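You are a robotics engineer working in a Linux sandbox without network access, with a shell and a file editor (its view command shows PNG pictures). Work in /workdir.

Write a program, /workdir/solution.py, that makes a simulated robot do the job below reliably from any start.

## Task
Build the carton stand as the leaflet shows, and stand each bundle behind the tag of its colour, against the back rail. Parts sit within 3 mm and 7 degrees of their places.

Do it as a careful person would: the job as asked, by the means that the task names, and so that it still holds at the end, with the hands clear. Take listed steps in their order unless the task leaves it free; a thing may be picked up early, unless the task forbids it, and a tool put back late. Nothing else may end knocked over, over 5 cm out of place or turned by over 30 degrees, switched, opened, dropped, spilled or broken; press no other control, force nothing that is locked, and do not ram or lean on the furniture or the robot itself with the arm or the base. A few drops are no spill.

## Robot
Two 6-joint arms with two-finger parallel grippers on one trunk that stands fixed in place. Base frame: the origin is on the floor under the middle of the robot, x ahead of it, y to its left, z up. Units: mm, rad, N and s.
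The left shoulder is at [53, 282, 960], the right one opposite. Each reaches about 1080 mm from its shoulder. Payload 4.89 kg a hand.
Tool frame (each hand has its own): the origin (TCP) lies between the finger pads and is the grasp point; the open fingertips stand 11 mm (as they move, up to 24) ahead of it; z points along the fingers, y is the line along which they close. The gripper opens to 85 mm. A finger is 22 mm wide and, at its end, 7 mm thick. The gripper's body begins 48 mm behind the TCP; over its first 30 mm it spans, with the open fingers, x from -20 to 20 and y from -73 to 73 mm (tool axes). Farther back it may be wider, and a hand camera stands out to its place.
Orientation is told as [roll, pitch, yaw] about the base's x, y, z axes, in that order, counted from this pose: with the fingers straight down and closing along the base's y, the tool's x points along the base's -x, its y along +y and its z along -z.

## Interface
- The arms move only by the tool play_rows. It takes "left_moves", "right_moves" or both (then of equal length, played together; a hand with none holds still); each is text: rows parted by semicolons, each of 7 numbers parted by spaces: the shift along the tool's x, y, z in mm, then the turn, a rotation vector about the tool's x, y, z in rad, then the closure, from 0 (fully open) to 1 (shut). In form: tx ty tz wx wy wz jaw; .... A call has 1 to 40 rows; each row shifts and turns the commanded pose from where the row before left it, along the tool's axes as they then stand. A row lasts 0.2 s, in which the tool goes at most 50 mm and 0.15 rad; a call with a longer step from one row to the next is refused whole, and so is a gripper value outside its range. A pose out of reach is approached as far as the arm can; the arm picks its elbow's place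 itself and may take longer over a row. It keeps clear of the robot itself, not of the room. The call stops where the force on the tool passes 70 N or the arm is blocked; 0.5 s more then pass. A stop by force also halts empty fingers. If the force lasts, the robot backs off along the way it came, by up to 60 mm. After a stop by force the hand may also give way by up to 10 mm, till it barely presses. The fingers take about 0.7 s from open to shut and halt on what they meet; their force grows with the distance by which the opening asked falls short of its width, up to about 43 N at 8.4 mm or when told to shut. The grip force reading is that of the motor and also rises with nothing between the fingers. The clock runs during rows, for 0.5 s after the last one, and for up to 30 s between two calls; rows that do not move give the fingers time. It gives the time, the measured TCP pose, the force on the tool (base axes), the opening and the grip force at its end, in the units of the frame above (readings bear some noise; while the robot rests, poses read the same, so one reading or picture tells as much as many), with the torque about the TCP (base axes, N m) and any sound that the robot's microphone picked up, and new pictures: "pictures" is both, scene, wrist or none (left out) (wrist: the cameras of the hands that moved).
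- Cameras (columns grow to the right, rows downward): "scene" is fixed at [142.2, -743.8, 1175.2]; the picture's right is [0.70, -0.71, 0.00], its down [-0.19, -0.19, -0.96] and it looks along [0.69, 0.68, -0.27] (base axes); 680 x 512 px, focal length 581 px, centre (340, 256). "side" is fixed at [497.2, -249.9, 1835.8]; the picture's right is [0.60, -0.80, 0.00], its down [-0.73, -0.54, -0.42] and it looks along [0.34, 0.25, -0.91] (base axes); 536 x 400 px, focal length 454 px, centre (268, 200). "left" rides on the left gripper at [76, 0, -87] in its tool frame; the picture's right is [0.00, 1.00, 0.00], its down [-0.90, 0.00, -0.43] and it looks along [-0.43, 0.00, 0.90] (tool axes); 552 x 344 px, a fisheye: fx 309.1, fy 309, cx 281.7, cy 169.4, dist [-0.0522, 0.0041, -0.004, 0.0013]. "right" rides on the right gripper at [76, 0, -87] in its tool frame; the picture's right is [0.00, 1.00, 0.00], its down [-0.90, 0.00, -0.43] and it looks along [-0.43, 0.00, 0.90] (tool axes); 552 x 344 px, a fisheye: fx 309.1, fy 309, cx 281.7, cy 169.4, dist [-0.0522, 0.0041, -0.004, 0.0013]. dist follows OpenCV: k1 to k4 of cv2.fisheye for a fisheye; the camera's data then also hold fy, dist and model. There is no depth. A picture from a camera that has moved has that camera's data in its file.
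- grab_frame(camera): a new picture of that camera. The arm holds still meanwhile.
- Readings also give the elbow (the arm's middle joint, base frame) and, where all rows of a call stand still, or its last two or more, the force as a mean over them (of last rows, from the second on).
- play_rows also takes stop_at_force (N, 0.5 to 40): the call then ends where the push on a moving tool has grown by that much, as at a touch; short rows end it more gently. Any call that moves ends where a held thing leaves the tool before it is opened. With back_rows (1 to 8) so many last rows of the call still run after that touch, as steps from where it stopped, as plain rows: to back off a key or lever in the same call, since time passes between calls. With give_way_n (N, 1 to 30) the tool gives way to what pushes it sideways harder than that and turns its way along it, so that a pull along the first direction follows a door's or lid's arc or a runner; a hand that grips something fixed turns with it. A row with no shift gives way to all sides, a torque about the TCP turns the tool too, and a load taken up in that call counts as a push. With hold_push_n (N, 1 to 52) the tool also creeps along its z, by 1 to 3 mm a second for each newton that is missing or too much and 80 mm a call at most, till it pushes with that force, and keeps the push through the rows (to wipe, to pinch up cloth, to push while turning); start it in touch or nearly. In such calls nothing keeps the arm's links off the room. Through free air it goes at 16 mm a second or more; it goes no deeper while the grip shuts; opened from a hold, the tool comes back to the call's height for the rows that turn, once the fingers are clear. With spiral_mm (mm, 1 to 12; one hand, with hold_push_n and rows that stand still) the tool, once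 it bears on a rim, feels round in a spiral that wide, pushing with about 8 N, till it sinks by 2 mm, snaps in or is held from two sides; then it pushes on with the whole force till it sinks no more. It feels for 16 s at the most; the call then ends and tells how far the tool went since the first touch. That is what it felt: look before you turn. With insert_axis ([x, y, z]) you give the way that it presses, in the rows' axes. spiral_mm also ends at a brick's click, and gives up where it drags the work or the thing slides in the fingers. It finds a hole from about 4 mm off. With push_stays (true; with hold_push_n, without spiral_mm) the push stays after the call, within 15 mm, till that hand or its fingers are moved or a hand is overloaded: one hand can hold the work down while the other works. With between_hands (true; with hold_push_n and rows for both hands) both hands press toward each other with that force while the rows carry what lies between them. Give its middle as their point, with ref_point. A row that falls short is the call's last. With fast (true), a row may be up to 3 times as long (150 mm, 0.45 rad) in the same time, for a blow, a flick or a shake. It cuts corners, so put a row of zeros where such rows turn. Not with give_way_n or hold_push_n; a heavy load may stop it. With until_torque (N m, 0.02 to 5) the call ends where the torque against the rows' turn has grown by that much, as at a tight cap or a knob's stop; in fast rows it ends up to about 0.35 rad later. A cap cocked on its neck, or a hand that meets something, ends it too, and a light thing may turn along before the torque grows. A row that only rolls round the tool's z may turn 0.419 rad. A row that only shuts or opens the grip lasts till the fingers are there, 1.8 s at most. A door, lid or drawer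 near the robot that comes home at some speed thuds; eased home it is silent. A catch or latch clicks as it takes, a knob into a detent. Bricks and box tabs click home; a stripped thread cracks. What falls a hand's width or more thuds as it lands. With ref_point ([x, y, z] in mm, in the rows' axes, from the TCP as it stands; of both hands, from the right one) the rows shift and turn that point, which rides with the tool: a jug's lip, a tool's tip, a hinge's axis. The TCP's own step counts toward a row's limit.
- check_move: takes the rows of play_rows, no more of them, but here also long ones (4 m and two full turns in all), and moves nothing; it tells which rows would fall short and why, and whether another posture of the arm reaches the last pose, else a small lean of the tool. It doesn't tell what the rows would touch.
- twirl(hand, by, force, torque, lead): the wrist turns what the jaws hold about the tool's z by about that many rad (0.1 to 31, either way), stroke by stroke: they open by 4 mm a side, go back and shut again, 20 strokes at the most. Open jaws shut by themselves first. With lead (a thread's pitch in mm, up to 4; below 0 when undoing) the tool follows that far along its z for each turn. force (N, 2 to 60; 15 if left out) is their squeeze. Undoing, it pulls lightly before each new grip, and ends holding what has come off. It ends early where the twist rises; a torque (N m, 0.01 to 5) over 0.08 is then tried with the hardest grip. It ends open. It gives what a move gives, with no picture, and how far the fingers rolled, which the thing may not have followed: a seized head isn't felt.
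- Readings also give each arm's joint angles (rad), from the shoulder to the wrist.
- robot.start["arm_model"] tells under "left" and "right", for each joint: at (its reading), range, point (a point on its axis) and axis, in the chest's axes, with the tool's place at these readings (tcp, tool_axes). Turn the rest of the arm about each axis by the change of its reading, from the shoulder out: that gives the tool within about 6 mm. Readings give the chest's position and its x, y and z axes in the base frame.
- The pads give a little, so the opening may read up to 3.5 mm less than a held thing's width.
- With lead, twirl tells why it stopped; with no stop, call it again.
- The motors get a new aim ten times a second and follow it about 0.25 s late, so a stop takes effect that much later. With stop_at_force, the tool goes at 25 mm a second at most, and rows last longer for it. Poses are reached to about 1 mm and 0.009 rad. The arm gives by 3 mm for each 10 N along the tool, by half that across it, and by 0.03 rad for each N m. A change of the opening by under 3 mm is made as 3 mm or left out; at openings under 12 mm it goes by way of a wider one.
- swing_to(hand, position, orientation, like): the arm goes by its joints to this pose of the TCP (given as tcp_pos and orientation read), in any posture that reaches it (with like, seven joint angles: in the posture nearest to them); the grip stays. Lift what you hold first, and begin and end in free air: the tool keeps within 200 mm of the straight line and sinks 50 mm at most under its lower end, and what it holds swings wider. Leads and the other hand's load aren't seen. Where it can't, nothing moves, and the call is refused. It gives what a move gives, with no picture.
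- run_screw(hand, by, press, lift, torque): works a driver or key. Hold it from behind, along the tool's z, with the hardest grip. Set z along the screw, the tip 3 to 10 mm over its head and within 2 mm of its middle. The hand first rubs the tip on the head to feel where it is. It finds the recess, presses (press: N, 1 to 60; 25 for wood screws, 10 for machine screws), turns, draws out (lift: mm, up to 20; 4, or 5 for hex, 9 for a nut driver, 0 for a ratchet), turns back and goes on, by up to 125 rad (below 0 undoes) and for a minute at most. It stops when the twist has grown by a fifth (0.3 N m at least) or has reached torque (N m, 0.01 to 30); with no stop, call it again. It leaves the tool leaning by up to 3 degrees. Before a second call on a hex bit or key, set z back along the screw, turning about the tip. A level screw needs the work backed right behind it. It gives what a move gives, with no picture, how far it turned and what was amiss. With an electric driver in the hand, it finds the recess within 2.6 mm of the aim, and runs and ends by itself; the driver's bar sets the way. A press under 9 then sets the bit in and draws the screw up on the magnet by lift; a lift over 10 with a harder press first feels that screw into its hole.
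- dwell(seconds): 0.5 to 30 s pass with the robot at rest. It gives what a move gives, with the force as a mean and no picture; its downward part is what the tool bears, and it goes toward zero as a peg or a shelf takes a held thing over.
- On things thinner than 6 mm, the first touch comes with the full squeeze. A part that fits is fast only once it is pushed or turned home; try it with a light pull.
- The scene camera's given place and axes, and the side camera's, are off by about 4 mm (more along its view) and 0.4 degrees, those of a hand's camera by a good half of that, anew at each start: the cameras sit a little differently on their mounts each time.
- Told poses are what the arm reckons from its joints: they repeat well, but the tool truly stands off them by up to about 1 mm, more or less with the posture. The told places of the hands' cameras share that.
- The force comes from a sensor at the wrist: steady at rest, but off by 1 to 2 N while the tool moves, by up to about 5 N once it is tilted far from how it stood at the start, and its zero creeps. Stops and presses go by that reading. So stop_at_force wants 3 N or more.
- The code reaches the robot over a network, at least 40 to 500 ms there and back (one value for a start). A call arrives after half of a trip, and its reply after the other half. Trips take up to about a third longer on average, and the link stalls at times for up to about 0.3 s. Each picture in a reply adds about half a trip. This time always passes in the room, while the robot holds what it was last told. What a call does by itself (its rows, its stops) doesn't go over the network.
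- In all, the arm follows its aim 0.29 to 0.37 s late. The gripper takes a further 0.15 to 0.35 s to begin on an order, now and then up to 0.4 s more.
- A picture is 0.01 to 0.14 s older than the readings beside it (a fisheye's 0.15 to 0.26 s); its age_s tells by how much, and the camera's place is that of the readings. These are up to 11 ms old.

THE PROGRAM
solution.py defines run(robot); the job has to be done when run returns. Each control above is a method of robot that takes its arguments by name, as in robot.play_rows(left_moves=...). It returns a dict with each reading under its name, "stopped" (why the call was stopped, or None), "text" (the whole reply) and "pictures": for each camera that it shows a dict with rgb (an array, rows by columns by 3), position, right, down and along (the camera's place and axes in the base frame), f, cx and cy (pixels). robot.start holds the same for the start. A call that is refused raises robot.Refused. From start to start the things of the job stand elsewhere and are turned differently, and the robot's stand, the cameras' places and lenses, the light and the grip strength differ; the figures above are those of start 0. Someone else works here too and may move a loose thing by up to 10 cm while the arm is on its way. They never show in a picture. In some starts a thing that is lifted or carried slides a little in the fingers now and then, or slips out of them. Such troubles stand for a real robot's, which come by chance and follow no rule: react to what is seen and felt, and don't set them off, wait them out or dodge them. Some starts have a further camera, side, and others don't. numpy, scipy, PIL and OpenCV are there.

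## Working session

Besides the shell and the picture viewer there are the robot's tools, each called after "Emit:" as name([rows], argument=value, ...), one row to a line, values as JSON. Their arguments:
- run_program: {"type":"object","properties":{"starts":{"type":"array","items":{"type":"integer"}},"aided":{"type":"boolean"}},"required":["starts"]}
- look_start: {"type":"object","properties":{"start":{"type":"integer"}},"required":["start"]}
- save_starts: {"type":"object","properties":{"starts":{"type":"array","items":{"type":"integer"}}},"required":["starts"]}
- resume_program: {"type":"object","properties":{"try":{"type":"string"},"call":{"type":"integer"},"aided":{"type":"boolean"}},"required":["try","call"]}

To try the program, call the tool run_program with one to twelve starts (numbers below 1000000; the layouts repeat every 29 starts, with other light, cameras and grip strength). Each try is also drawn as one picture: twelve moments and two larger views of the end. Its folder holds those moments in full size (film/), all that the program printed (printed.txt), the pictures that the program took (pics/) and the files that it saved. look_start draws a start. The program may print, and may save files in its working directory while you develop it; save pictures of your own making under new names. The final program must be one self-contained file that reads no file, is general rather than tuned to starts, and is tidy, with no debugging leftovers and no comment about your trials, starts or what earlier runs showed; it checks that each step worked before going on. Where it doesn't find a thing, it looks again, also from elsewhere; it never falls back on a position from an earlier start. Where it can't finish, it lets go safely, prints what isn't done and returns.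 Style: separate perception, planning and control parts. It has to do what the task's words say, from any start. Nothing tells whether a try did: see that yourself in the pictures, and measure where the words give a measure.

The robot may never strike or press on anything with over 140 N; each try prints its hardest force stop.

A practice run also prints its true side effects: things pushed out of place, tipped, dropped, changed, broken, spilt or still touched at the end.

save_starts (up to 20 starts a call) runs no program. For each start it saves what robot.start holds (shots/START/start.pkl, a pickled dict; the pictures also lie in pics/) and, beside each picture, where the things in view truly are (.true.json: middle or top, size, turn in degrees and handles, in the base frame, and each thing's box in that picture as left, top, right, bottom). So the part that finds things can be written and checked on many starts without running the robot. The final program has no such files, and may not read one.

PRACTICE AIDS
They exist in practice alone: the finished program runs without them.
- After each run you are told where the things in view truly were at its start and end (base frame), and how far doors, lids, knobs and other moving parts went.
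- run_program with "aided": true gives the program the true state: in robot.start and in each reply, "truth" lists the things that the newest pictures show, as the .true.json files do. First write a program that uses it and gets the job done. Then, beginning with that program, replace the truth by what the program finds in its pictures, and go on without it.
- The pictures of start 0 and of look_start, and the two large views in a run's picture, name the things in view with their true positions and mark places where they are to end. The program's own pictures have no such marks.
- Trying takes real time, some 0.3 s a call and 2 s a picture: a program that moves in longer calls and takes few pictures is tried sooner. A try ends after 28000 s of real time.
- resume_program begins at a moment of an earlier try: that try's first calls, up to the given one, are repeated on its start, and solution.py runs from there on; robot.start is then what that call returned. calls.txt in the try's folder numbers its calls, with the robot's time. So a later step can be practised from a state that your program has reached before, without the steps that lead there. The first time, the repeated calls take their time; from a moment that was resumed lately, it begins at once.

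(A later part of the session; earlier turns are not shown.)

```bash
cd /workdir; cut -c1-150 runs/044_start99/calls.txt | sed -n 185,240p; ls runs/044_start99/pics | grep png | tail -60 | tr '\n' ' '; cat dev/hooks.py; cat dev/mkresume.py
```

```text
185 426.1 s play_rows
186 426.2 s grab_frame
187 426.4 s grab_frame
188 428.1 s play_rows
189 432.9 s play_rows
190 434.7 s play_rows
191 437.1 s play_rows
192 437.1 s grab_frame
193 437.3 s grab_frame
194 442.1 s play_rows
195 445.3 s play_rows
196 446.7 s play_rows
197 446.8 s grab_frame
198 450.0 s play_rows
199 452.0 s play_rows
200 454.4 s play_rows
201 457.7 s play_rows
202 459.5 s play_rows
203 463.9 s play_rows
204 463.9 s grab_frame
205 466.9 s play_rows
206 467.0 s grab_frame
207 469.1 s play_rows
208 469.2 s grab_frame
209 473.7 s play_rows
210 473.8 s grab_frame
211 476.8 s play_rows
212 476.9 s grab_frame
213 479.2 s play_rows
214 479.3 s grab_frame
215 482.2 s play_rows
216 482.3 s grab_frame
217 486.7 s play_rows
218 486.8 s grab_frame
219 490.8 s play_rows
220 490.9 s grab_frame
221 495.4 s play_rows
222 495.5 s grab_frame
223 515.5 s play_rows
224 515.6 s grab_frame
225 518.1 s play_rows
226 518.2 s grab_frame
227 520.3 s play_rows
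228 520.4 s grab_frame
229 524.8 s play_rows
230 524.9 s grab_frame
231 527.8 s play_rows
232 527.9 s grab_frame
233 529.9 s play_rows
234 529.9 s grab_frame
235 546.8 s play_rows
236 546.9 s grab_frame
237 549.9 s play_rows
238 550.0 s grab_frame
239 552.1 s play_rows
240 552.2 s grab_frame
186_right.png 191_left.png 192_right.png 195_left.png 202_left.png 203_right.png 209_left.png 210_right.png 214_right.png 221_left.png 222_right.png 228_left.png 229_right.png 233_right.png 241_right.png 243_right.png 245_right.png 247_left.png 249_left.png 251_left.png 254_left.png 256_left.png 258_right.png 260_right.png 263_left.png 265_left.png 267_left.png 269_right.png 271_right.png 273_right.png 276_left.png 278_left.png 280_left.png 282_right.png 284_right.png 286_right.png 289_left.png 291_left.png 293_left.png 295_right.png 297_right.png 299_right.png 302_left.png 304_left.png 306_left.png 308_right.png 310_right.png 312_right.png 314_right.png 317_right.png 319_right.png 321_left.png 323_left.png 325_left.png 327_left.png 329_left.png 331_left.png 334_right.png 336_right.png 338_right.png 

# ---------------- dev hooks ----------------
import time as _t, pickle as _pk, traceback as _tb
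np.set_printoptions(precision=2, suppress=True, linewidth=220)
def _P6(p): return None if p is None else np.r_[p[:3,3],rotvec_of(p[:3,:3])/DEG]
_S={'clock':0,'n':0,'views':0}
_LOG=open('log.txt','w')
def _log(*a,loud=False):
    print('[%3d %5.0fs]'%(_S['n'],_S['clock']),*a,flush=True,file=_LOG)
    if loud: print('[%3d]'%_S['n'],*a,flush=True)
_play=Driver.play
def _dplay(self,arm,poses,**o):
    t0=arm.tool
    try: r=_play(self,arm,poses,**o)
    except Trouble:
        r=_S['last'];_S['n']+=1;_log('   LOST in play',arm.hand,len(poses),'from',t0[:3,3],'at',arm.tool[:3,3],'gap',arm.gap,(r['stopped'] or '')[:70],loud=True);raise
    _S['clock']=r['clock'];_S['n']+=1
    e=twist_between(poses[-1],arm.tool)
    extra=[x for x in r['text'].split('\n') if not x.startswith(('left_','right_','chest','clock','left joints','right joints','stopped')) and x.strip()]
    _log('   play',arm.hand,len(poses),o or '','at',arm.tool[:3,3],'err',np.r_[e[:3],e[3:]/DEG],'F',arm.force,'gap',arm.gap,r[arm.hand+'_grip_force'],(r['stopped'] or '')[:130],extra or '',loud=bool(not o and (r['stopped'] or np.linalg.norm(e[:3])>6)))
    return r
Driver.play=_dplay
_look=Driver.look
def _dlook(self,arm):
    v=_look(self,arm);_S['n']+=1;v.n=_S['n']
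    sc=_S['job'].scene
    _S.setdefault('snaps',{})[v.n]=dict(hand=arm.hand,arms={h:(a.tool,a.gap,a.camera_fix) for h,a in sc.arms.items()},parts={p.name:(p.pose,sc.level,p.seat,(p.holder.centres,p.holder.halves,p.holder.axes)) for p in sc.parts},
        more={p.name:(p.goal,p.picked_at,p.lost_at) for p in sc.parts},held={h:(a.held.name,tuple(a.grip)) for h,a in sc.arms.items() if a.held},spread=sc.spread,stock=sc.taken_stock)
    return v
Driver.look=_dlook
_fit=fit
def fit(views,items,others,reaches,mounts=None):
    r=_fit(views,items,others,reaches,mounts)
    if mounts is not None or (len(items)>1 or r[0].support>0.75) and _S["n"]>3:
        for it,f in list(zip(items,r))[:1]+list(zip(items,r))[1:][-1:]:
            if it.rides: continue
            d=twist_between(it.guess,f.pose)
            _log('   fit',it.shape.kind,it.shape.tint,[getattr(v,'n',0) for v in views],'sup %.2f n %d'%(f.support,f.count),'moved',np.r_[d[:3],d[3:]/DEG],'to',f.pose[:3,3])
    if mounts: _log('mounts',{h:_P6(m) for h,m in mounts.items()})
    return r
def _wrap(cls,name,before=None,after=None):
    f=getattr(cls,name)
    def g(self,*a,**k):
        if before: before(self,*a,**k)
        r=f(self,*a,**k)
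        if after: after(self,r,*a,**k)
        return r
    setattr(cls,name,g)
def _desc(sc,pl):
    if pl is None: return 'NONE'
    kind=type(pl).__name__.upper()
    if kind=='TIP': return 'TIP  %s taker %s cost %.1f touch %s z %s site %s taker z %s room %.1f'%(pl.part.name,pl.hand,pl.cost,pl.arc[0][:3,3].round(),pl.arc[-1][:3,2].round(2),pl.grip.site[:3,3].round(),tool_for(pl.grip,pl.tilted)[:3,2].round(2),pl.access.room)
    t=tool_for(pl.grip,pl.meeting if kind=='PASS' else pl.part.pose if kind=='PICK' else sc.base.pose@pl.drop_off);ps=posture(pl.hand,t)
    return '%-4s %-13s %-5s cost %4.1f site %s w%2d%s tilt %2.0f roll %4.0f str %3.0f room %.1f open %d'%(kind,pl.part.name,pl.hand,getattr(pl,'cost',0),np.round(pl.grip.site[:3,3]),pl.grip.width,' skim'*bool(pl.grip.skims),np.arccos(-t[2,2])/DEG,ps.roll/DEG,ps.stretch,pl.access.room,pl.access.opening)+(' lean %.0f'%(np.arccos(min(1,pl.drop_off[2,2]))/DEG) if kind=='PUT' else ' at %s'%t[:3,3].round())
_next=next_move
def next_move(sc,due):
    t=_t.process_time();pl=_next(sc,due);_log(_desc(sc,pl),'cpu %.1f'%(_t.process_time()-t),loud=pl is None or type(pl) in (Pass,Tip) or pl.grip.cost>5.9);return pl
def _dump(self,*a,**k):
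    for p in self.scene.parts: _log('PART',p.name,_P6(p.pose),'seat' if p.seat is not None else '','OK' if p.seat is not None and p.in_place() else '')
_wrap(Job,'survey',after=_dump)
def _seat(self,r,plan):
    p=plan.part
    if self.scene.holder_of(p): return _log('REPLAN',p.name,loud=True)
    if p.seat is None: return _log('NOT SEATED',p.name,_P6(p.pose),loud=True)
    pl=min(p.places,key=lambda q:sum(gap_between(q,p.seat)));d=twist_between(pl,p.seat)
    _log('SEAT',p.name,np.r_[d[:3],d[3:]/DEG],'base',_P6(self.scene.base.pose),'' if p.in_place() else 'OFF',loud=not p.in_place())
_wrap(Job,'put',after=_seat)
_wrap(Job,'lower',after=lambda self,r,arm,plan,feeling:r or _log('LOWER FAILED',plan.part.name,loud=True))
_wrap(Job,'__init__',after=lambda self,r,*a:_S.update(job=self))
_Tinit=Trouble.__init__
def _tinit(self,*a):
    _Tinit(self,*a);_log('TROUBLE',*a)
Trouble.__init__=_tinit
_run=run
def run(robot):
    try: _run(robot)
    except Exception: _tb.print_exc(file=__import__('sys').stdout)
    finally:
        _pk.dump(_S.get('snaps'),open('snaps.pkl','wb'));_log('END cpu %.0f clock %.0f'%(_t.process_time(),_S['clock']),loud=True)

_read=Driver.read
def _dread(self,reply):
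    _S['last']=reply;_read(self,reply)
Driver.read=_dread
"""mkresume.py RUN SNAP [skip]: appends a dev-only state restore to solution.py, for resume_program"""
from replay import *
import base64
r=Run(sys.argv[1]);d=r.snaps[int(sys.argv[2])]
def plain(x):
    if isinstance(x,np.ndarray): return ('nd',x.tolist())
    if isinstance(x,dict): return {k:plain(v) for k,v in x.items()}
    if isinstance(x,(tuple,list)): return [plain(v) for v in x]
    return x.item() if isinstance(x,np.generic) else x
open('/workdir/solution.py','a').write('''

# ---------------- dev: resume ----------------
def _un(x):
    if isinstance(x,tuple): return np.array(x[1])
    if isinstance(x,dict): return {k:_un(v) for k,v in x.items()}
    return [_un(v) for v in x] if isinstance(x,list) else x
inf=np.inf
_D=_un(%r)
def _restore(self,r,robot):
    sc=self.scene;d=_D;self.calibrated=True
    for h,(t,g,f) in d['arms'].items(): sc.arms[h].camera_fix=f
    for p in sc.parts:
        p.pose,lv,p.seat,h=d['parts'][p.name];p.holder=Boxes(h[0],h[1],h[2].reshape(-1,3,3))
        if p is sc.base: sc.level=lv
        p.goal,p.picked_at,p.lost_at=d['more'][p.name]
    if 'spread' in d: sc.spread=d['spread']
    sc.taken_stock=True;sc.fence_in();self.look_both()
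    for p in sc.parts:
        if p.name==%r: p.lose()
    if %r:
        sv=self.survey
        def first(): self.survey=sv
        self.survey=first
_wrap(Job,'__init__',after=_restore)
'''%(plain(dict(d,spread=r.scene(int(sys.argv[2])).spread)),__import__('os').environ.get('LOSE'),len(sys.argv)>3))
```

```bash
cd /workdir; python - <<'E'
from PIL import Image
d='runs/044_start99/pics/'
ns=['233_right','247_left','249_left','251_left','254_left','256_left','258_right','263_left']
W=Image.new('RGB',(552*3,344*3))
for i,n in enumerate(ns+['265_left']):
    W.paste(Image.open(d+n+'.png'),((i%3)*552,(i//3)*344))
W.save('dev/a.png')
E
cat dev/replay.py; cat dev/falls.py
```

```text
from util import *
class Run:
    def __init__(s,name):
        s.dir=glob.glob(f'/workdir/runs/{name}*')[0];s.snaps=pickle.load(open(s.dir+'/snaps.pkl','rb'))
    def scene(s,n):
        d=s.snaps[n];sc=Scene()
        for h,(t,g,f) in d['arms'].items(): sc.arms[h].tool,sc.arms[h].gap,sc.arms[h].camera_fix=t,g,f
        for p in sc.parts:
            p.pose,lv,p.seat,h=d['parts'][p.name];p.holder=Boxes(*h)
            if p is sc.base: sc.level=lv
            if 'more' in d: p.goal,p.picked_at,p.lost_at=d['more'][p.name]
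        for h,(nm,g) in d.get('held',{}).items(): sc.arms[h].held,sc.arms[h].grip=part(sc,nm),Grip(*g)
        if 'spread' in d: sc.spread,sc.taken_stock=d['spread'],d['stock']
        else:
            full=[k for k in sorted(s.snaps) if all(v[0] is not None for v in s.snaps[k]['parts'].values())]
            if full and full[0]<n: sc.spread,sc.taken_stock=s.scene(full[0]).spread,True
        if sc.base.pose is not None: sc.fence_in()
        return sc
    def file(s,n):
        fs=sorted(f for f in glob.glob(s.dir+'/pics/*.png') if '/000_' not in f and f.endswith(('left.png','right.png')))
        return fs[len(fs)-len(s.snaps)+sorted(s.snaps).index(n)]
    def view(s,n,fix_from=None):
        sc=s.scene(n);h=s.snaps[n]['hand'];f=s.file(n)
        if fix_from: sc.arms[h].camera_fix=s.snaps[fix_from]['arms'][h][2]
        d=json.load(open(f[:-4]+'.json'));d['rgb']=cv2.imread(f)[...,::-1].copy()
        v=View(d,sc.arms[h],sc);v.n=n;return v
    def show(s,ns,cols=2,scale=1.5,at=None):
        ims=[]
        for n in ns:
            sc=s.scene(at or n);v=s.view(n)
            im=draw(v,[(p.shape,p.pose) for p in sc.located()],Boxes.joined(p.holder for p in sc.parts),s=scale)
            cv2.putText(im,str(n)+v.hand,(4,16),0,.6,(0,255,255),1);ims.append(im)
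        tile(ims,cols)
def part(sc,name): return [p for p in sc.parts if p.name==name][0]
if __name__=='__main__':
    r=Run(sys.argv[1]);ns=list(map(int,sys.argv[2:]));r.show(ns,2 if len(ns)<=4 else 3,1.5 if len(ns)<=4 else 1)
"""falls.py KIND SEED...: a part of this kind lies at random; plans (no routes) until it is in place"""
from dry import *
import os;FLATS=os.environ.get('FLATS')
def case(kind,seed):
    rng=np.random.default_rng(seed);n=int(rng.integers(29));sc=scene_of(n);B=sc.base.pose
    steps=dict(hoop=sc.hoops,rail=[sc.rail],tag=sc.tags,bundle=sc.bundles)
    for k,ps in steps.items():
        ps=list(ps)
        if k==kind:
            if k!='hoop': rng.shuffle(ps)
            i=int(rng.integers(len(ps)));p=ps[i];ps=ps[:i]
        for q in ps:
            pl=free_places(sc,q)[0];q.picked_at=q.pose;note(sc,q,B@pl)
        if k==kind: break
    p.picked_at=p.pose;p.goal=free_places(sc,p)[0];a,b=p.middle(),(B@p.goal)[:3,3]
    for _ in range(3000):
        xy=a+(b-a)*rng.random()+rng.normal(0,35,3)
        ups=dict(hoop=[Y,-Y],rail=[X,-X,Z,-Z],tag=[X,-X,X,-X,Y],bundle=[Y,-Y] if FLATS else [Z,Z,-Z,X])[kind];up=ups[rng.integers(len(ups))]
        R=turn((rng.uniform(-np.pi,np.pi) if kind in('hoop','tag') else rng.normal(0,.3))*Z)
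        R0=frame(Y if abs(up[1])<.5 else X,up).T
        if kind in('rail','bundle'): R=R@B[:3,:3]
        w=pose(xy,R@R0)@pose(-p.shape.middle)
        on=abs(apply(inverse(B),xy)[:2]).max()<115
        w=resting(p.shape,w,sc.level+22*on)
        if p.shape.boxes.at(w).distance_to(sc.solids(without=[p]))>-.01 and (np.clip(xy[:2],*sc.spread)==xy[:2]).all() and xy[0]>sc.spread[0,0] and not(kind=='rail' and -40<apply(inverse(B),xy)[0]<80): break
    if kind in('rail','bundle'): w=right_way_up(p.shape,w,[],None)
    note(sc,p,w);return n,sc,p
def solve(sc,p,verbose=False):
    out=[]
    for _ in range(9):
        if p.in_place(): return True,out
        pl=next_move(sc,[p])
        if verbose: print(desc(sc,pl))
        if pl is None: return False,out
        arm=sc.arms[pl.hand];out.append(type(pl).__name__+'~'*bool(type(pl) is Pick and pl.grip.skims))
        if type(pl) is Pick: arm.held,arm.grip=p,pl.grip;p.picked_at,p.seat,p.goal=p.pose,None,pl.place
        elif type(pl) is Tip: arm.held,arm.grip=p,pl.grip;p.pose=p.picked_at=pl.tilted
        elif type(pl) is Pass: sc.other(arm).held=None;arm.held,arm.grip=p,pl.grip;p.pose=pl.meeting
        else: arm.held=None;note(sc,p,sc.base.pose@pl.place)
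    return False,out
if __name__=='__main__':
    kind=sys.argv[1];seeds=range(int(sys.argv[2]),int(sys.argv[3])) if len(sys.argv)>3 else [int(sys.argv[2])];tally={}
    for s in seeds:
        n,sc,p=case(kind,s);w=inverse(sc.base.pose)@p.pose;t=time.time();ok,out=solve(sc,p,len(seeds)==1)
        key=' '.join(out) if ok else 'FAIL';tally[key]=tally.get(key,0)+1
        if not ok or time.time()-t>25: print(s,'L',n,p.name,'seated',len(sc.seated()),'uv',apply(w,p.shape.middle).round(),'up',w[2,:3].round(),'yaw %.0f'%(np.arctan2(*w[1::-1,2 if abs(w[2,2])<.5 else 0])/DEG),ok,out,'%.0fs'%(time.time()-t),flush=True)
    print(kind,tally)
```

View /workdir/dev/a.png

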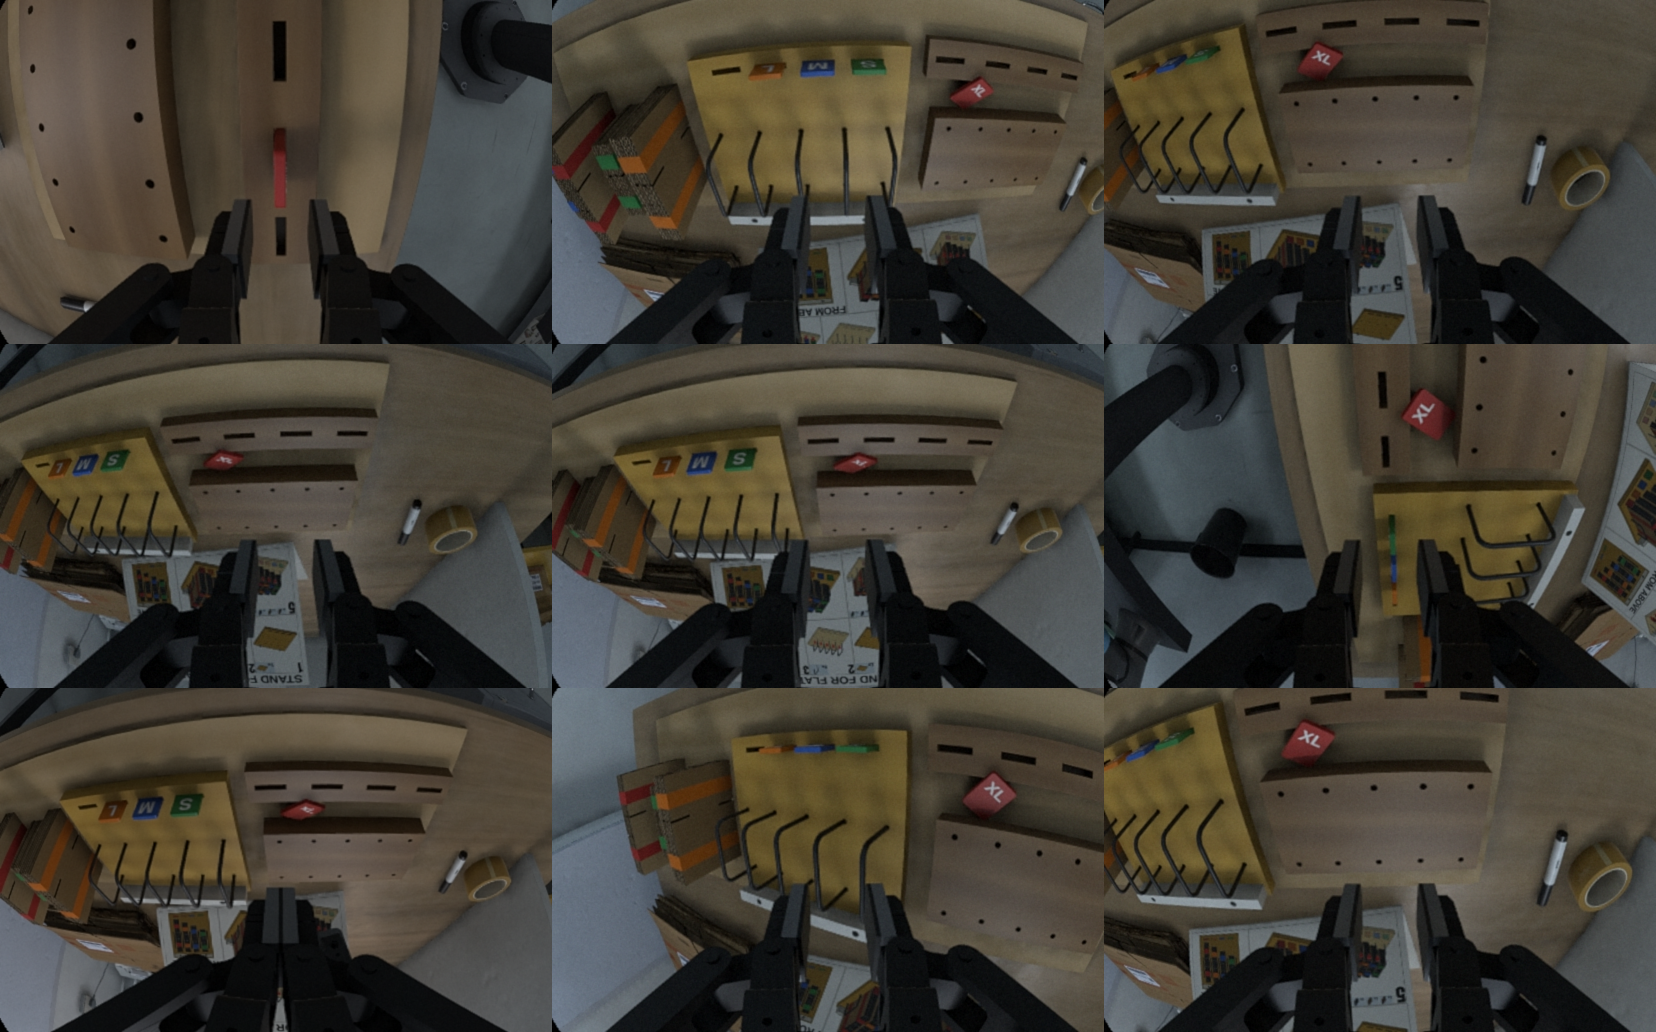

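```bash
cd /workdir; grep -n "PICK\|PUT " runs/045_start99/log.txt | sed -n 1,40p | cut -c1-170; sed -n '/^def holder_at/,$p' src/d_perception.py; grep -n "^def \|^class " src/d_perception.py
```

```text
52:[ 36    80s] PICK hoop 5        right cost  3.5 site [ 0.  0. 83.] w 6 tilt 10 roll   20 str 792 room 9.2 open 24 at [864.  44. 859.] cpu 0.2
61:[ 42    99s] PUT  hoop 5        right cost  1.7 site [ 0.  0. 83.] w 6 tilt 10 roll    1 str 698 room 7.3 open 24 lean 0 cpu 0.0
74:[ 53   122s] PICK hoop 4        right cost  3.1 site [ 0.  0. 83.] w 6 tilt 20 roll   23 str 779 room 9.2 open 24 at [861.  89. 858.] cpu 0.2
82:[ 60   140s] PUT  hoop 4        right cost  1.5 site [ 0.  0. 83.] w 6 tilt 20 roll    5 str 668 room 9.2 open 24 lean 0 cpu 0.0
95:[ 71   164s] PICK hoop 3        right cost  3.7 site [ 0.  0. 83.] w 6 tilt 30 roll   25 str 774 room 9.2 open 24 at [857. 134. 857.] cpu 0.2
103:[ 78   182s] PUT  hoop 3        right cost  1.8 site [ 0.  0. 83.] w 6 tilt 30 roll    8 str 648 room 9.2 open 24 lean 0 cpu 0.0
116:[ 89   204s] PICK hoop 1        left  cost  3.4 site [ 0.  0. 83.] w 6 tilt 20 roll  -10 str 656 room 9.2 open 24 at [858. 179. 858.] cpu 0.2
123:[ 95   219s] PUT  hoop 1        left  cost  1.8 site [ 0.  0. 83.] w 6 tilt 20 roll  -27 str 788 room 9.2 open 24 lean 0 cpu 0.0
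137:[107   246s] PICK hoop 2        left  cost  3.1 site [ 0.  0. 83.] w 6 tilt 20 roll   -7 str 641 room 9.2 open 24 at [856. 224. 858.] cpu 0.2
144:[113   259s] PUT  hoop 2        left  cost  1.6 site [ 0.  0. 83.] w 6 tilt 20 roll  -24 str 758 room 9.2 open 24 lean 0 cpu 0.0
157:[124   278s] PICK back rail     right cost 19.0 site [  0. -39.  29.] w18 tilt 40 roll   80 str 527 room 8.5 open 36 at [ 690. -190.  798.] cpu 1.4
164:[130   292s] PUT  back rail     right cost  7.9 site [  0. -39.  29.] w18 tilt 40 roll   83 str 808 room 2.1 open 23 lean 0 cpu 0.0
192:[141   322s] PICK green tag     left  cost  3.0 site [ 0.  0. 41.] w 6 tilt  0 roll   73 str 644 room 9.0 open 24 at [735.  97. 817.] cpu 0.2
199:[147   335s] PUT  green tag     left  cost  1.5 site [ 0.  0. 41.] w 6 tilt  0 roll   62 str 733 room 9.0 open 24 lean 0 cpu 0.0
211:[157   357s] PICK blue tag      left  cost  3.0 site [ 0.  0. 41.] w 6 tilt  0 roll   83 str 594 room 9.0 open 24 at [731. 225. 817.] cpu 0.2
218:[163   369s] PUT  blue tag      left  cost  1.4 site [ 0.  0. 41.] w 6 tilt  0 roll   59 str 766 room 9.0 open 24 lean 0 cpu 0.0
230:[173   392s] PICK orange tag    right cost  3.0 site [ 0.  0. 41.] w 6 tilt  0 roll  -68 str 710 room 9.0 open 24 at [737.  33. 817.] cpu 0.2
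238:[180   414s] PUT  orange tag    right cost  1.5 site [ 0.  0. 41.] w 6 tilt  0 roll  -82 str 628 room 9.0 open 24 lean 0 cpu 0.0
250:[190   434s] PICK red tag       right cost  3.2 site [ 0.  0. 41.] w 6 tilt  0 roll  -59 str 785 room 9.0 open 24 at [733. 161. 817.] cpu 0.1
258:[197   451s] PUT  red tag       right cost  1.6 site [ 0.  0. 41.] w 6 tilt  0 roll  -86 str 614 room 9.0 open 24 lean 0 cpu 0.0
270:[207   472s] PICK orange bundle right cost  2.7 site [  0.   0. 109.] w34 tilt  0 roll   -4 str 704 room 9.0 open 52 at [ 849. -312.  880.] cpu 1.7
277:[213   489s] PUT  orange bundle right cost  1.3 site [  0.   0. 109.] w34 tilt  0 roll    7 str 767 room 9.0 open 52 lean 0 cpu 0.0
290:[224   513s] PICK red bundle    right cost  6.1 site [  0.   0. 123.] w34 tilt  0 roll  -13 str 705 room 9.0 open 52 at [ 854. -444.  894.] cpu 2.6
297:[230   528s] PUT  red bundle    right cost  4.8 site [  0.   0. 123.] w34 tilt  0 roll    3 str 748 room 2.5 open 39 lean 0 cpu 0.0
310:[241   548s] PICK green bundle  right cost  2.9 site [ 0.  0. 87.] w34 tilt 10 roll   -9 str 649 room 9.0 open 52 at [ 849. -378.  858.] cpu 0.1
317:[247   560s] PUT  green bundle  right cost  1.5 site [ 0.  0. 87.] w34 tilt 10 roll   14 str 770 room 8.1 open 52 lean 0 cpu 0.0
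331:[259   590s] PICK blue bundle   right cost 10.3 site [ 0.  0. 97.] w34 tilt 10 roll  -19 str 660 room 9.0 open 52 at [ 854. -510.  868.] cpu 0.6
338:[265   606s] PUT  blue bundle   right cost  8.9 site [ 0.  0. 97.] w34 tilt 10 roll   10 str 744 room 1.4 open 39 lean 0 cpu 0.0
347:[269   615s] PUT  blue bundle   right cost 12.1 site [ 0.  0. 97.] w34 tilt 10 roll   10 str 748 room 0.5 open 39 lean 0 cpu 0.0
def holder_at(scene, part, where):
    """The piece of holder round a part, if at this pose it stands in one; only parts as laid out tell where holders are."""
    floor = scene.level + HOLDER_FLOOR
    on_base = abs(apply(inverse(scene.base.pose), where[:3, 3])[:2]).max() < BASE_HALF
    if part.kind not in HOLDER_PIECES or on_base or where[2, 2] < 0.98 or abs(where[2, 3] - floor) > 5:
        return None
    known = Boxes.joined(other.holder for other in scene.parts if other.kind == part.kind)
    if part.picked_at is not None and known.distance_to(Boxes(where[:3, 3], (1, 1, 1))) > 0:
        return None
    return Boxes.spanning(HOLDER_PIECES[part.kind]).at(resting(part.shape, where, floor))


def note(scene, part, where):
    """Notes where a part is; one that all but lies flat on the board, the base or its holder's floor is taken to."""
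    on_base, holder = inverse(scene.base.pose) @ where, holder_at(scene, part, where)
    part.pose, part.lost_at = where, None
    part.seat = on_base if any(close(on_base, place, *AT_PLACE) for place in part.places) else None
    part.holder = holder or part.holder
    for height in () if part.seat is not None else (HOLDER_FLOOR,) if holder else (0, BASE_THICKNESS):
        flat = resting(part.shape, where, scene.level + height)
        if close(where, flat, 2.0, 1.5 * DEG):
            part.pose = flat


def right_way_up(shape, where, views, blockers):
    """Of the two ways in which a box can lie here: that with a tag's letter or a bundle's bands on top, else the more upright."""
    def in_sight(view, points):
        hidden = Boxes.joined([blockers, view.blind]).hides(view.pose[:3, 3], points)
        return view.lens.shows(view.project(points)).all() and not hidden.any()

    ways = [where, where @ pose(2 * shape.middle, turn(np.pi * X))] if shape.kind != "hoop" else [where]
    merits = np.array([way[2, 2] for way in ways])
    for view in views if shape.kind == "tag" else ():
        facing = unit(apply(inverse(where), view.pose[:3, 3]))[0]
        letter = [(np.sign(facing) * TAG_SIZE[0] / 2, y, LETTER_HEIGHT + z) for y in range(-8, 9, 2) for z in range(-6, 7, 2)]
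        patches = np.array([apply(way, letter) for way in ways])
        if in_sight(view, patches.reshape(-1, 3)):
            merits += abs(facing) * sample(view.rgb, view.project(patches)).min(2).mean(1) / 3
    for view, (n, way), (corners, normal) in itertools.product(views, enumerate(ways), shape.faces if shape.kind == "bundle" else ()):
        patch = apply(way, (corners + corners.mean(0)) / 2)
        facing = unit(view.pose[:3, 3] - patch[0]) @ way[:3, 2]
        if normal[2] > 0 and facing > 0.15 and in_sight(view, patch):
            merits[n] += 10 * facing * (sample(view.likeness(shape.tint), view.project(patch[None])).mean() - 0.25)
    return ways[merits.argmax()]


def fit_part(scene, part, views, guesses):
    """Fits one part by itself; guesses are (item, reaches), the likeliest first."""
    where = guesses[0][0].guess
    others = Boxes.joined([scene.solids(without=[part]), holder_at(scene, part, where) or Boxes()])
    return likeliest(clearest(views, part.shape, where, others), [([item], reaches) for item, reaches in guesses], others)[0]


def track(scene, part, views):
    """Brings a part's pose up to date, or takes it as lost where the views show that it is no longer there.

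    What is sunk in the stand can hardly move and is often all but hidden, so it takes more to think otherwise of it.
    A loose part that is in full view and has moved is searched for afresh unless it fits beyond doubt.
    """
    sunk = part.seat is not None and ENTRY_DEPTH[part.kind] > 0
    loose = [(Item(part.shape, part.pose, leeway), reaches) for leeway, reaches in ((STILL, NEAR), (RESTING, FAR), (FREE, FAR))]
    result = fit_part(scene, part, views, guesses_in_place(scene, part, part.seat) if sunk else loose)
    moved = not close(result.pose, part.pose, 2.5, 3 * DEG)
    if sunk:
        seen = moved and beyond_doubt(result)
        gone = refuted(result, 130) and not scene.missing()
    else:
        seen = beyond_doubt(result) if moved and result.count > 100 else convincing(result)
        gone = refuted(result) or moved and result.count >= 30
    if seen:
        note(scene, part, result.pose)
    elif gone:
        part.lose()


def stand_items(scene, where, leeway, without=None):
    """The base at this pose, with the parts that sit in it."""
    return [Item(scene.base.shape, where, leeway)] + [Item(part.shape, where @ part.seat, RIDING, rides=True)
                                                      for part in scene.seated() if part is not without]


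def round_stand(scene, without=None):
    return scene.solids(without=[scene.base, *scene.seated(), without])


def track_stand(scene, views):
    """Brings the base's pose up to date; False where the views show that it is no longer there."""
    base = scene.base
    trials = [(stand_items(scene, base.pose, leeway), reaches) for leeway, reaches in ((STILL, NEAR), (RESTING, FAR))]
    result = likeliest(clearest(views, base.shape, base.pose, Boxes()), trials, round_stand(scene))[0]
    if convincing(result):
        scene.set_base(resting(base.shape, result.pose, scene.level))
    return not refuted(result)


def fit_by_stand(scene, part, views, guesses):
    """Fits a part together with the stand, so that the cameras' own errors cancel; gives its pose or None.

    guesses are (item, reaches) for the part, the likeliest first.
    """
    base = scene.base
    trials = ((stand_items(scene, base.pose, STILL if reaches is NEAR else RESTING, part) + [item], reaches)
              for item, reaches in guesses)
    stand, *_, result = likeliest(views, trials, round_stand(scene, part))
    if refuted(stand) or not convincing(result):
        return None
    scene.set_base(resting(base.shape, stand.pose, scene.level))
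    return base.pose @ inverse(stand.pose) @ result.pose


def guesses_in_hand(scene, arm, views):
    """How the held part may lie: as it was gripped, or as it best fits of the ways to slide and swing between the pads."""
    part, pivot = arm.held, arm.held.pose @ arm.grip.site
    yield Item(part.shape, part.pose, PINCHED, pivot), NEAR
    plumb = pose(pivot[:3, 3], frame(Z + 0.1 * pivot[:3, 2], pivot[:3, 1]))
    slips = itertools.product((0, 10, -10), (0, -10, -20, 8), (0, 0.22, -0.22, 0.45, -0.45, 0.75, -0.75, 1.1, -1.1))
    poses = [plumb @ pose((aside, up, 0), turn(swing * Z)) @ inverse(plumb) @ part.pose
             for aside, up, swing in sorted(slips, key=lambda slip: np.linalg.norm(np.multiply(slip, (1.5, 1, 40))))]
    trials = [([Item(part.shape, where, SLIDING, pivot)], FAR) for where in poses]
    yield Item(part.shape, likeliest(views, trials, scene.solids(without=[part]))[0].pose, SLIDING, pivot), MIDDLING


def fit_in_hand(scene, arm, views):
    """The held part's pose, or None. A tag's shaded face may show no colour to the other camera; then the hand's own will do."""
    seen = fit_by_stand(scene, arm.held, views, guesses_in_hand(scene, arm, views))
    if seen is None and arm.held.kind == "tag":
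        own = [view for view in views if view.hand == arm.hand]
        seen = fit_by_stand(scene, arm.held, own, guesses_in_hand(scene, arm, own))
    return seen


def guesses_in_place(scene, part, place):
    """How a part may lie that was let go in this place: seated, or caught on the way."""
    where = scene.base.pose @ place
    pivot = where @ pose(ENTRY_DEPTH[part.kind] / 2 * Z)
    return [(Item(part.shape, where, SEATED + ROLLING * (part.kind == "hoop"), pivot), MIDDLING),
            (Item(part.shape, where, FREE), FAR)]


def locate_base(scene, views, levels, area):
    """Searches the area for the base, on a top near one of these levels; tells whether it was found."""
    shape, others, fits = scene.base.shape, round_stand(scene), []
    for level in levels:
        for guess in search_upright(views, shape, level, area, 1, others):
            rough = fit(views, [Item(shape, guess, AT_ANY_HEIGHT)], others, (16, 12, 8, 6))[0].pose
            for quarter in range(4):
                turned = rough @ pose(rotation=turn(quarter * np.pi / 2 * Z))
                fits.append(fit(views, stand_items(scene, turned, AT_ANY_HEIGHT), others, FAR[1:])[0])
    best = max(filter(convincing, fits), key=lambda result: result.support, default=None)
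    if best is None or best.support < 0.8:
        return False
    scene.level = scene.level or best.pose[2, 3] - BASE_THICKNESS
    scene.set_base(resting(shape, best.pose, scene.level))
    return True


def calibrate(scene, views):
    """Finds how the cameras truly sit on the hands, from views of the base; tells whether they showed it."""
    base, mounts = scene.base, {}
    result = fit(views, [Item(base.shape, base.pose, AT_ANY_HEIGHT)], Boxes(), (8, 6, 4, 3, 2, 1.5, 1), mounts)[0]
    if result.support < 0.8:
        return False
    for hand, mount in mounts.items():
        scene.arms[hand].camera_fix = scene.arms[hand].camera_fix @ mount
    scene.level = result.pose[2, 3] - BASE_THICKNESS
    scene.set_base(resting(base.shape, result.pose, scene.level))
    return True


def locate(scene, parts, views):
    """Searches for these parts, which look alike: in their places, fallen, in their holder, or upright on a top."""
    def taken():
        return Boxes.joined(part.boxes().grown(2) for part in scene.located()[1:])

    def accept(result):
        if waiting and scene.on_bench(apply(result.pose, shape.middle)) and shape.boxes.at(result.pose).distance_to(taken()) > -5:
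            part = waiting.pop(0)
            note(scene, part, right_way_up(shape, result.pose, views, scene.solids(without=[part])))

    shape, waiting, doubtful = parts[0].shape, list(parts), []
    lost = [part for part in parts if part.lost_at is not None]
    x, y = scene.base.pose[:2, 3]
    heights = (HOLDER_FLOOR,) if shape.kind in HOLDER_PIECES else (0, BASE_THICKNESS)[:1 + bool(lost)]
    guesses = [(scene.base.pose @ place, FREE / 2) for part in lost[:1] for place in part.places[::2]]
    guesses += [(guess, FREE) for part in lost for guess in search_fallen(views, shape, part.lost_at, scene.level, scene.solids())]
    for height in heights:
        upright = search_upright(views, shape, scene.level + height, (x - 330, x + 230, y - 560, y + 560),
                                 30 if shape.kind == "hoop" else 8, taken())
        guesses += [(guess, RESTING) for guess in upright
                    if shape.kind not in HOLDER_PIECES or any(holder_at(scene, part, guess) for part in parts)]
    for guess, leeway in guesses:
        if waiting and shape.boxes.at(guess).distance_to(taken()) > -7:
            result = fit_part(scene, waiting[0], views, [(Item(shape, guess, leeway), FAR)])
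            if beyond_doubt(result):
                accept(result)
            elif convincing(result) and result.count > 60:
                doubtful.append(result)
    for result in sorted(doubtful, key=lambda result: -result.support * result.count ** 0.25):
        accept(result)


def take_stock(scene, views):
    """Searches the views for the parts that are missing; tags come last, as the bands have their colours."""
    groups = [[part] for part in (*scene.bundles[::-1], scene.rail)] + [scene.hoops]
    for step in (groups, [[tag] for tag in scene.tags]):
        known = -1
        while known < len(scene.located()) and (step is groups or all(part.pose is not None for part in scene.bundles)):
            known = len(scene.located())
            for group in step:
                missing = [part for part in group if part.pose is None]
                if missing:
                    locate(scene, missing, views)


def review(scene, views):
    """Brings up to date all that is not in a hand, the bundles in their bays closely; tells whether the base was seen."""
    x, y = scene.base.pose[:2, 3]
    if not (track_stand(scene, views) or locate_base(scene, views, [scene.level], (x - 160, x + 160, y - 160, y + 160))):
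        return False
    for part in scene.located()[1:]:
        if not scene.holder_of(part):
            track(scene, part, views)
    for bundle in (bundle for bundle in scene.bundles if bundle.seat is not None):
        best = clearest(views, bundle.shape, bundle.pose, scene.solids(without=[bundle]))
        seen = fit_by_stand(scene, bundle, best, [(Item(bundle.shape, bundle.pose, RESTING), MIDDLING)])
        note(scene, bundle, bundle.pose if seen is None else seen)
    return True

30:class Lens:
49:class View:
93:def sample(image, pixels):
103:def outline(lens, camera, shape, where, blockers):
143:def find_edges(view, camera, shape, where, blockers, reach):
183:def lever(edges, pivot):
188:def support_of(rows, hits):
199:class Item:
214:def fit(views, items, others, reaches, mounts=None):
262:def likeliest(views, trials, others):
275:def convincing(result):
279:def beyond_doubt(result):
283:def refuted(result, least_count=30):
287:def clearest(views, shape, where, blockers):
297:def top_pattern(shape, heading, cell):
322:def search_upright(views, shape, level, area, count, others):
357:def tinted_cells(views, tint, cells, others):
380:def on_its_sides(where):
387:def search_fallen(views, shape, spot, level, others, cell=3.0):
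438:def resting(shape, where, level):
446:def holder_at(scene, part, where):
458:def note(scene, part, where):
470:def right_way_up(shape, where, views, blockers):
492:def fit_part(scene, part, views, guesses):
499:def track(scene, part, views):
521:def stand_items(scene, where, leeway, without=None):
527:def round_stand(scene, without=None):
531:def track_stand(scene, views):
541:def fit_by_stand(scene, part, views, guesses):
556:def guesses_in_hand(scene, arm, views):
568:def fit_in_hand(scene, arm, views):
577:def guesses_in_place(scene, part, place):
585:def locate_base(scene, views, levels, area):
602:def calibrate(scene, views):
615:def locate(scene, parts, views):
647:def take_stock(scene, views):
660:def review(scene, views):
```

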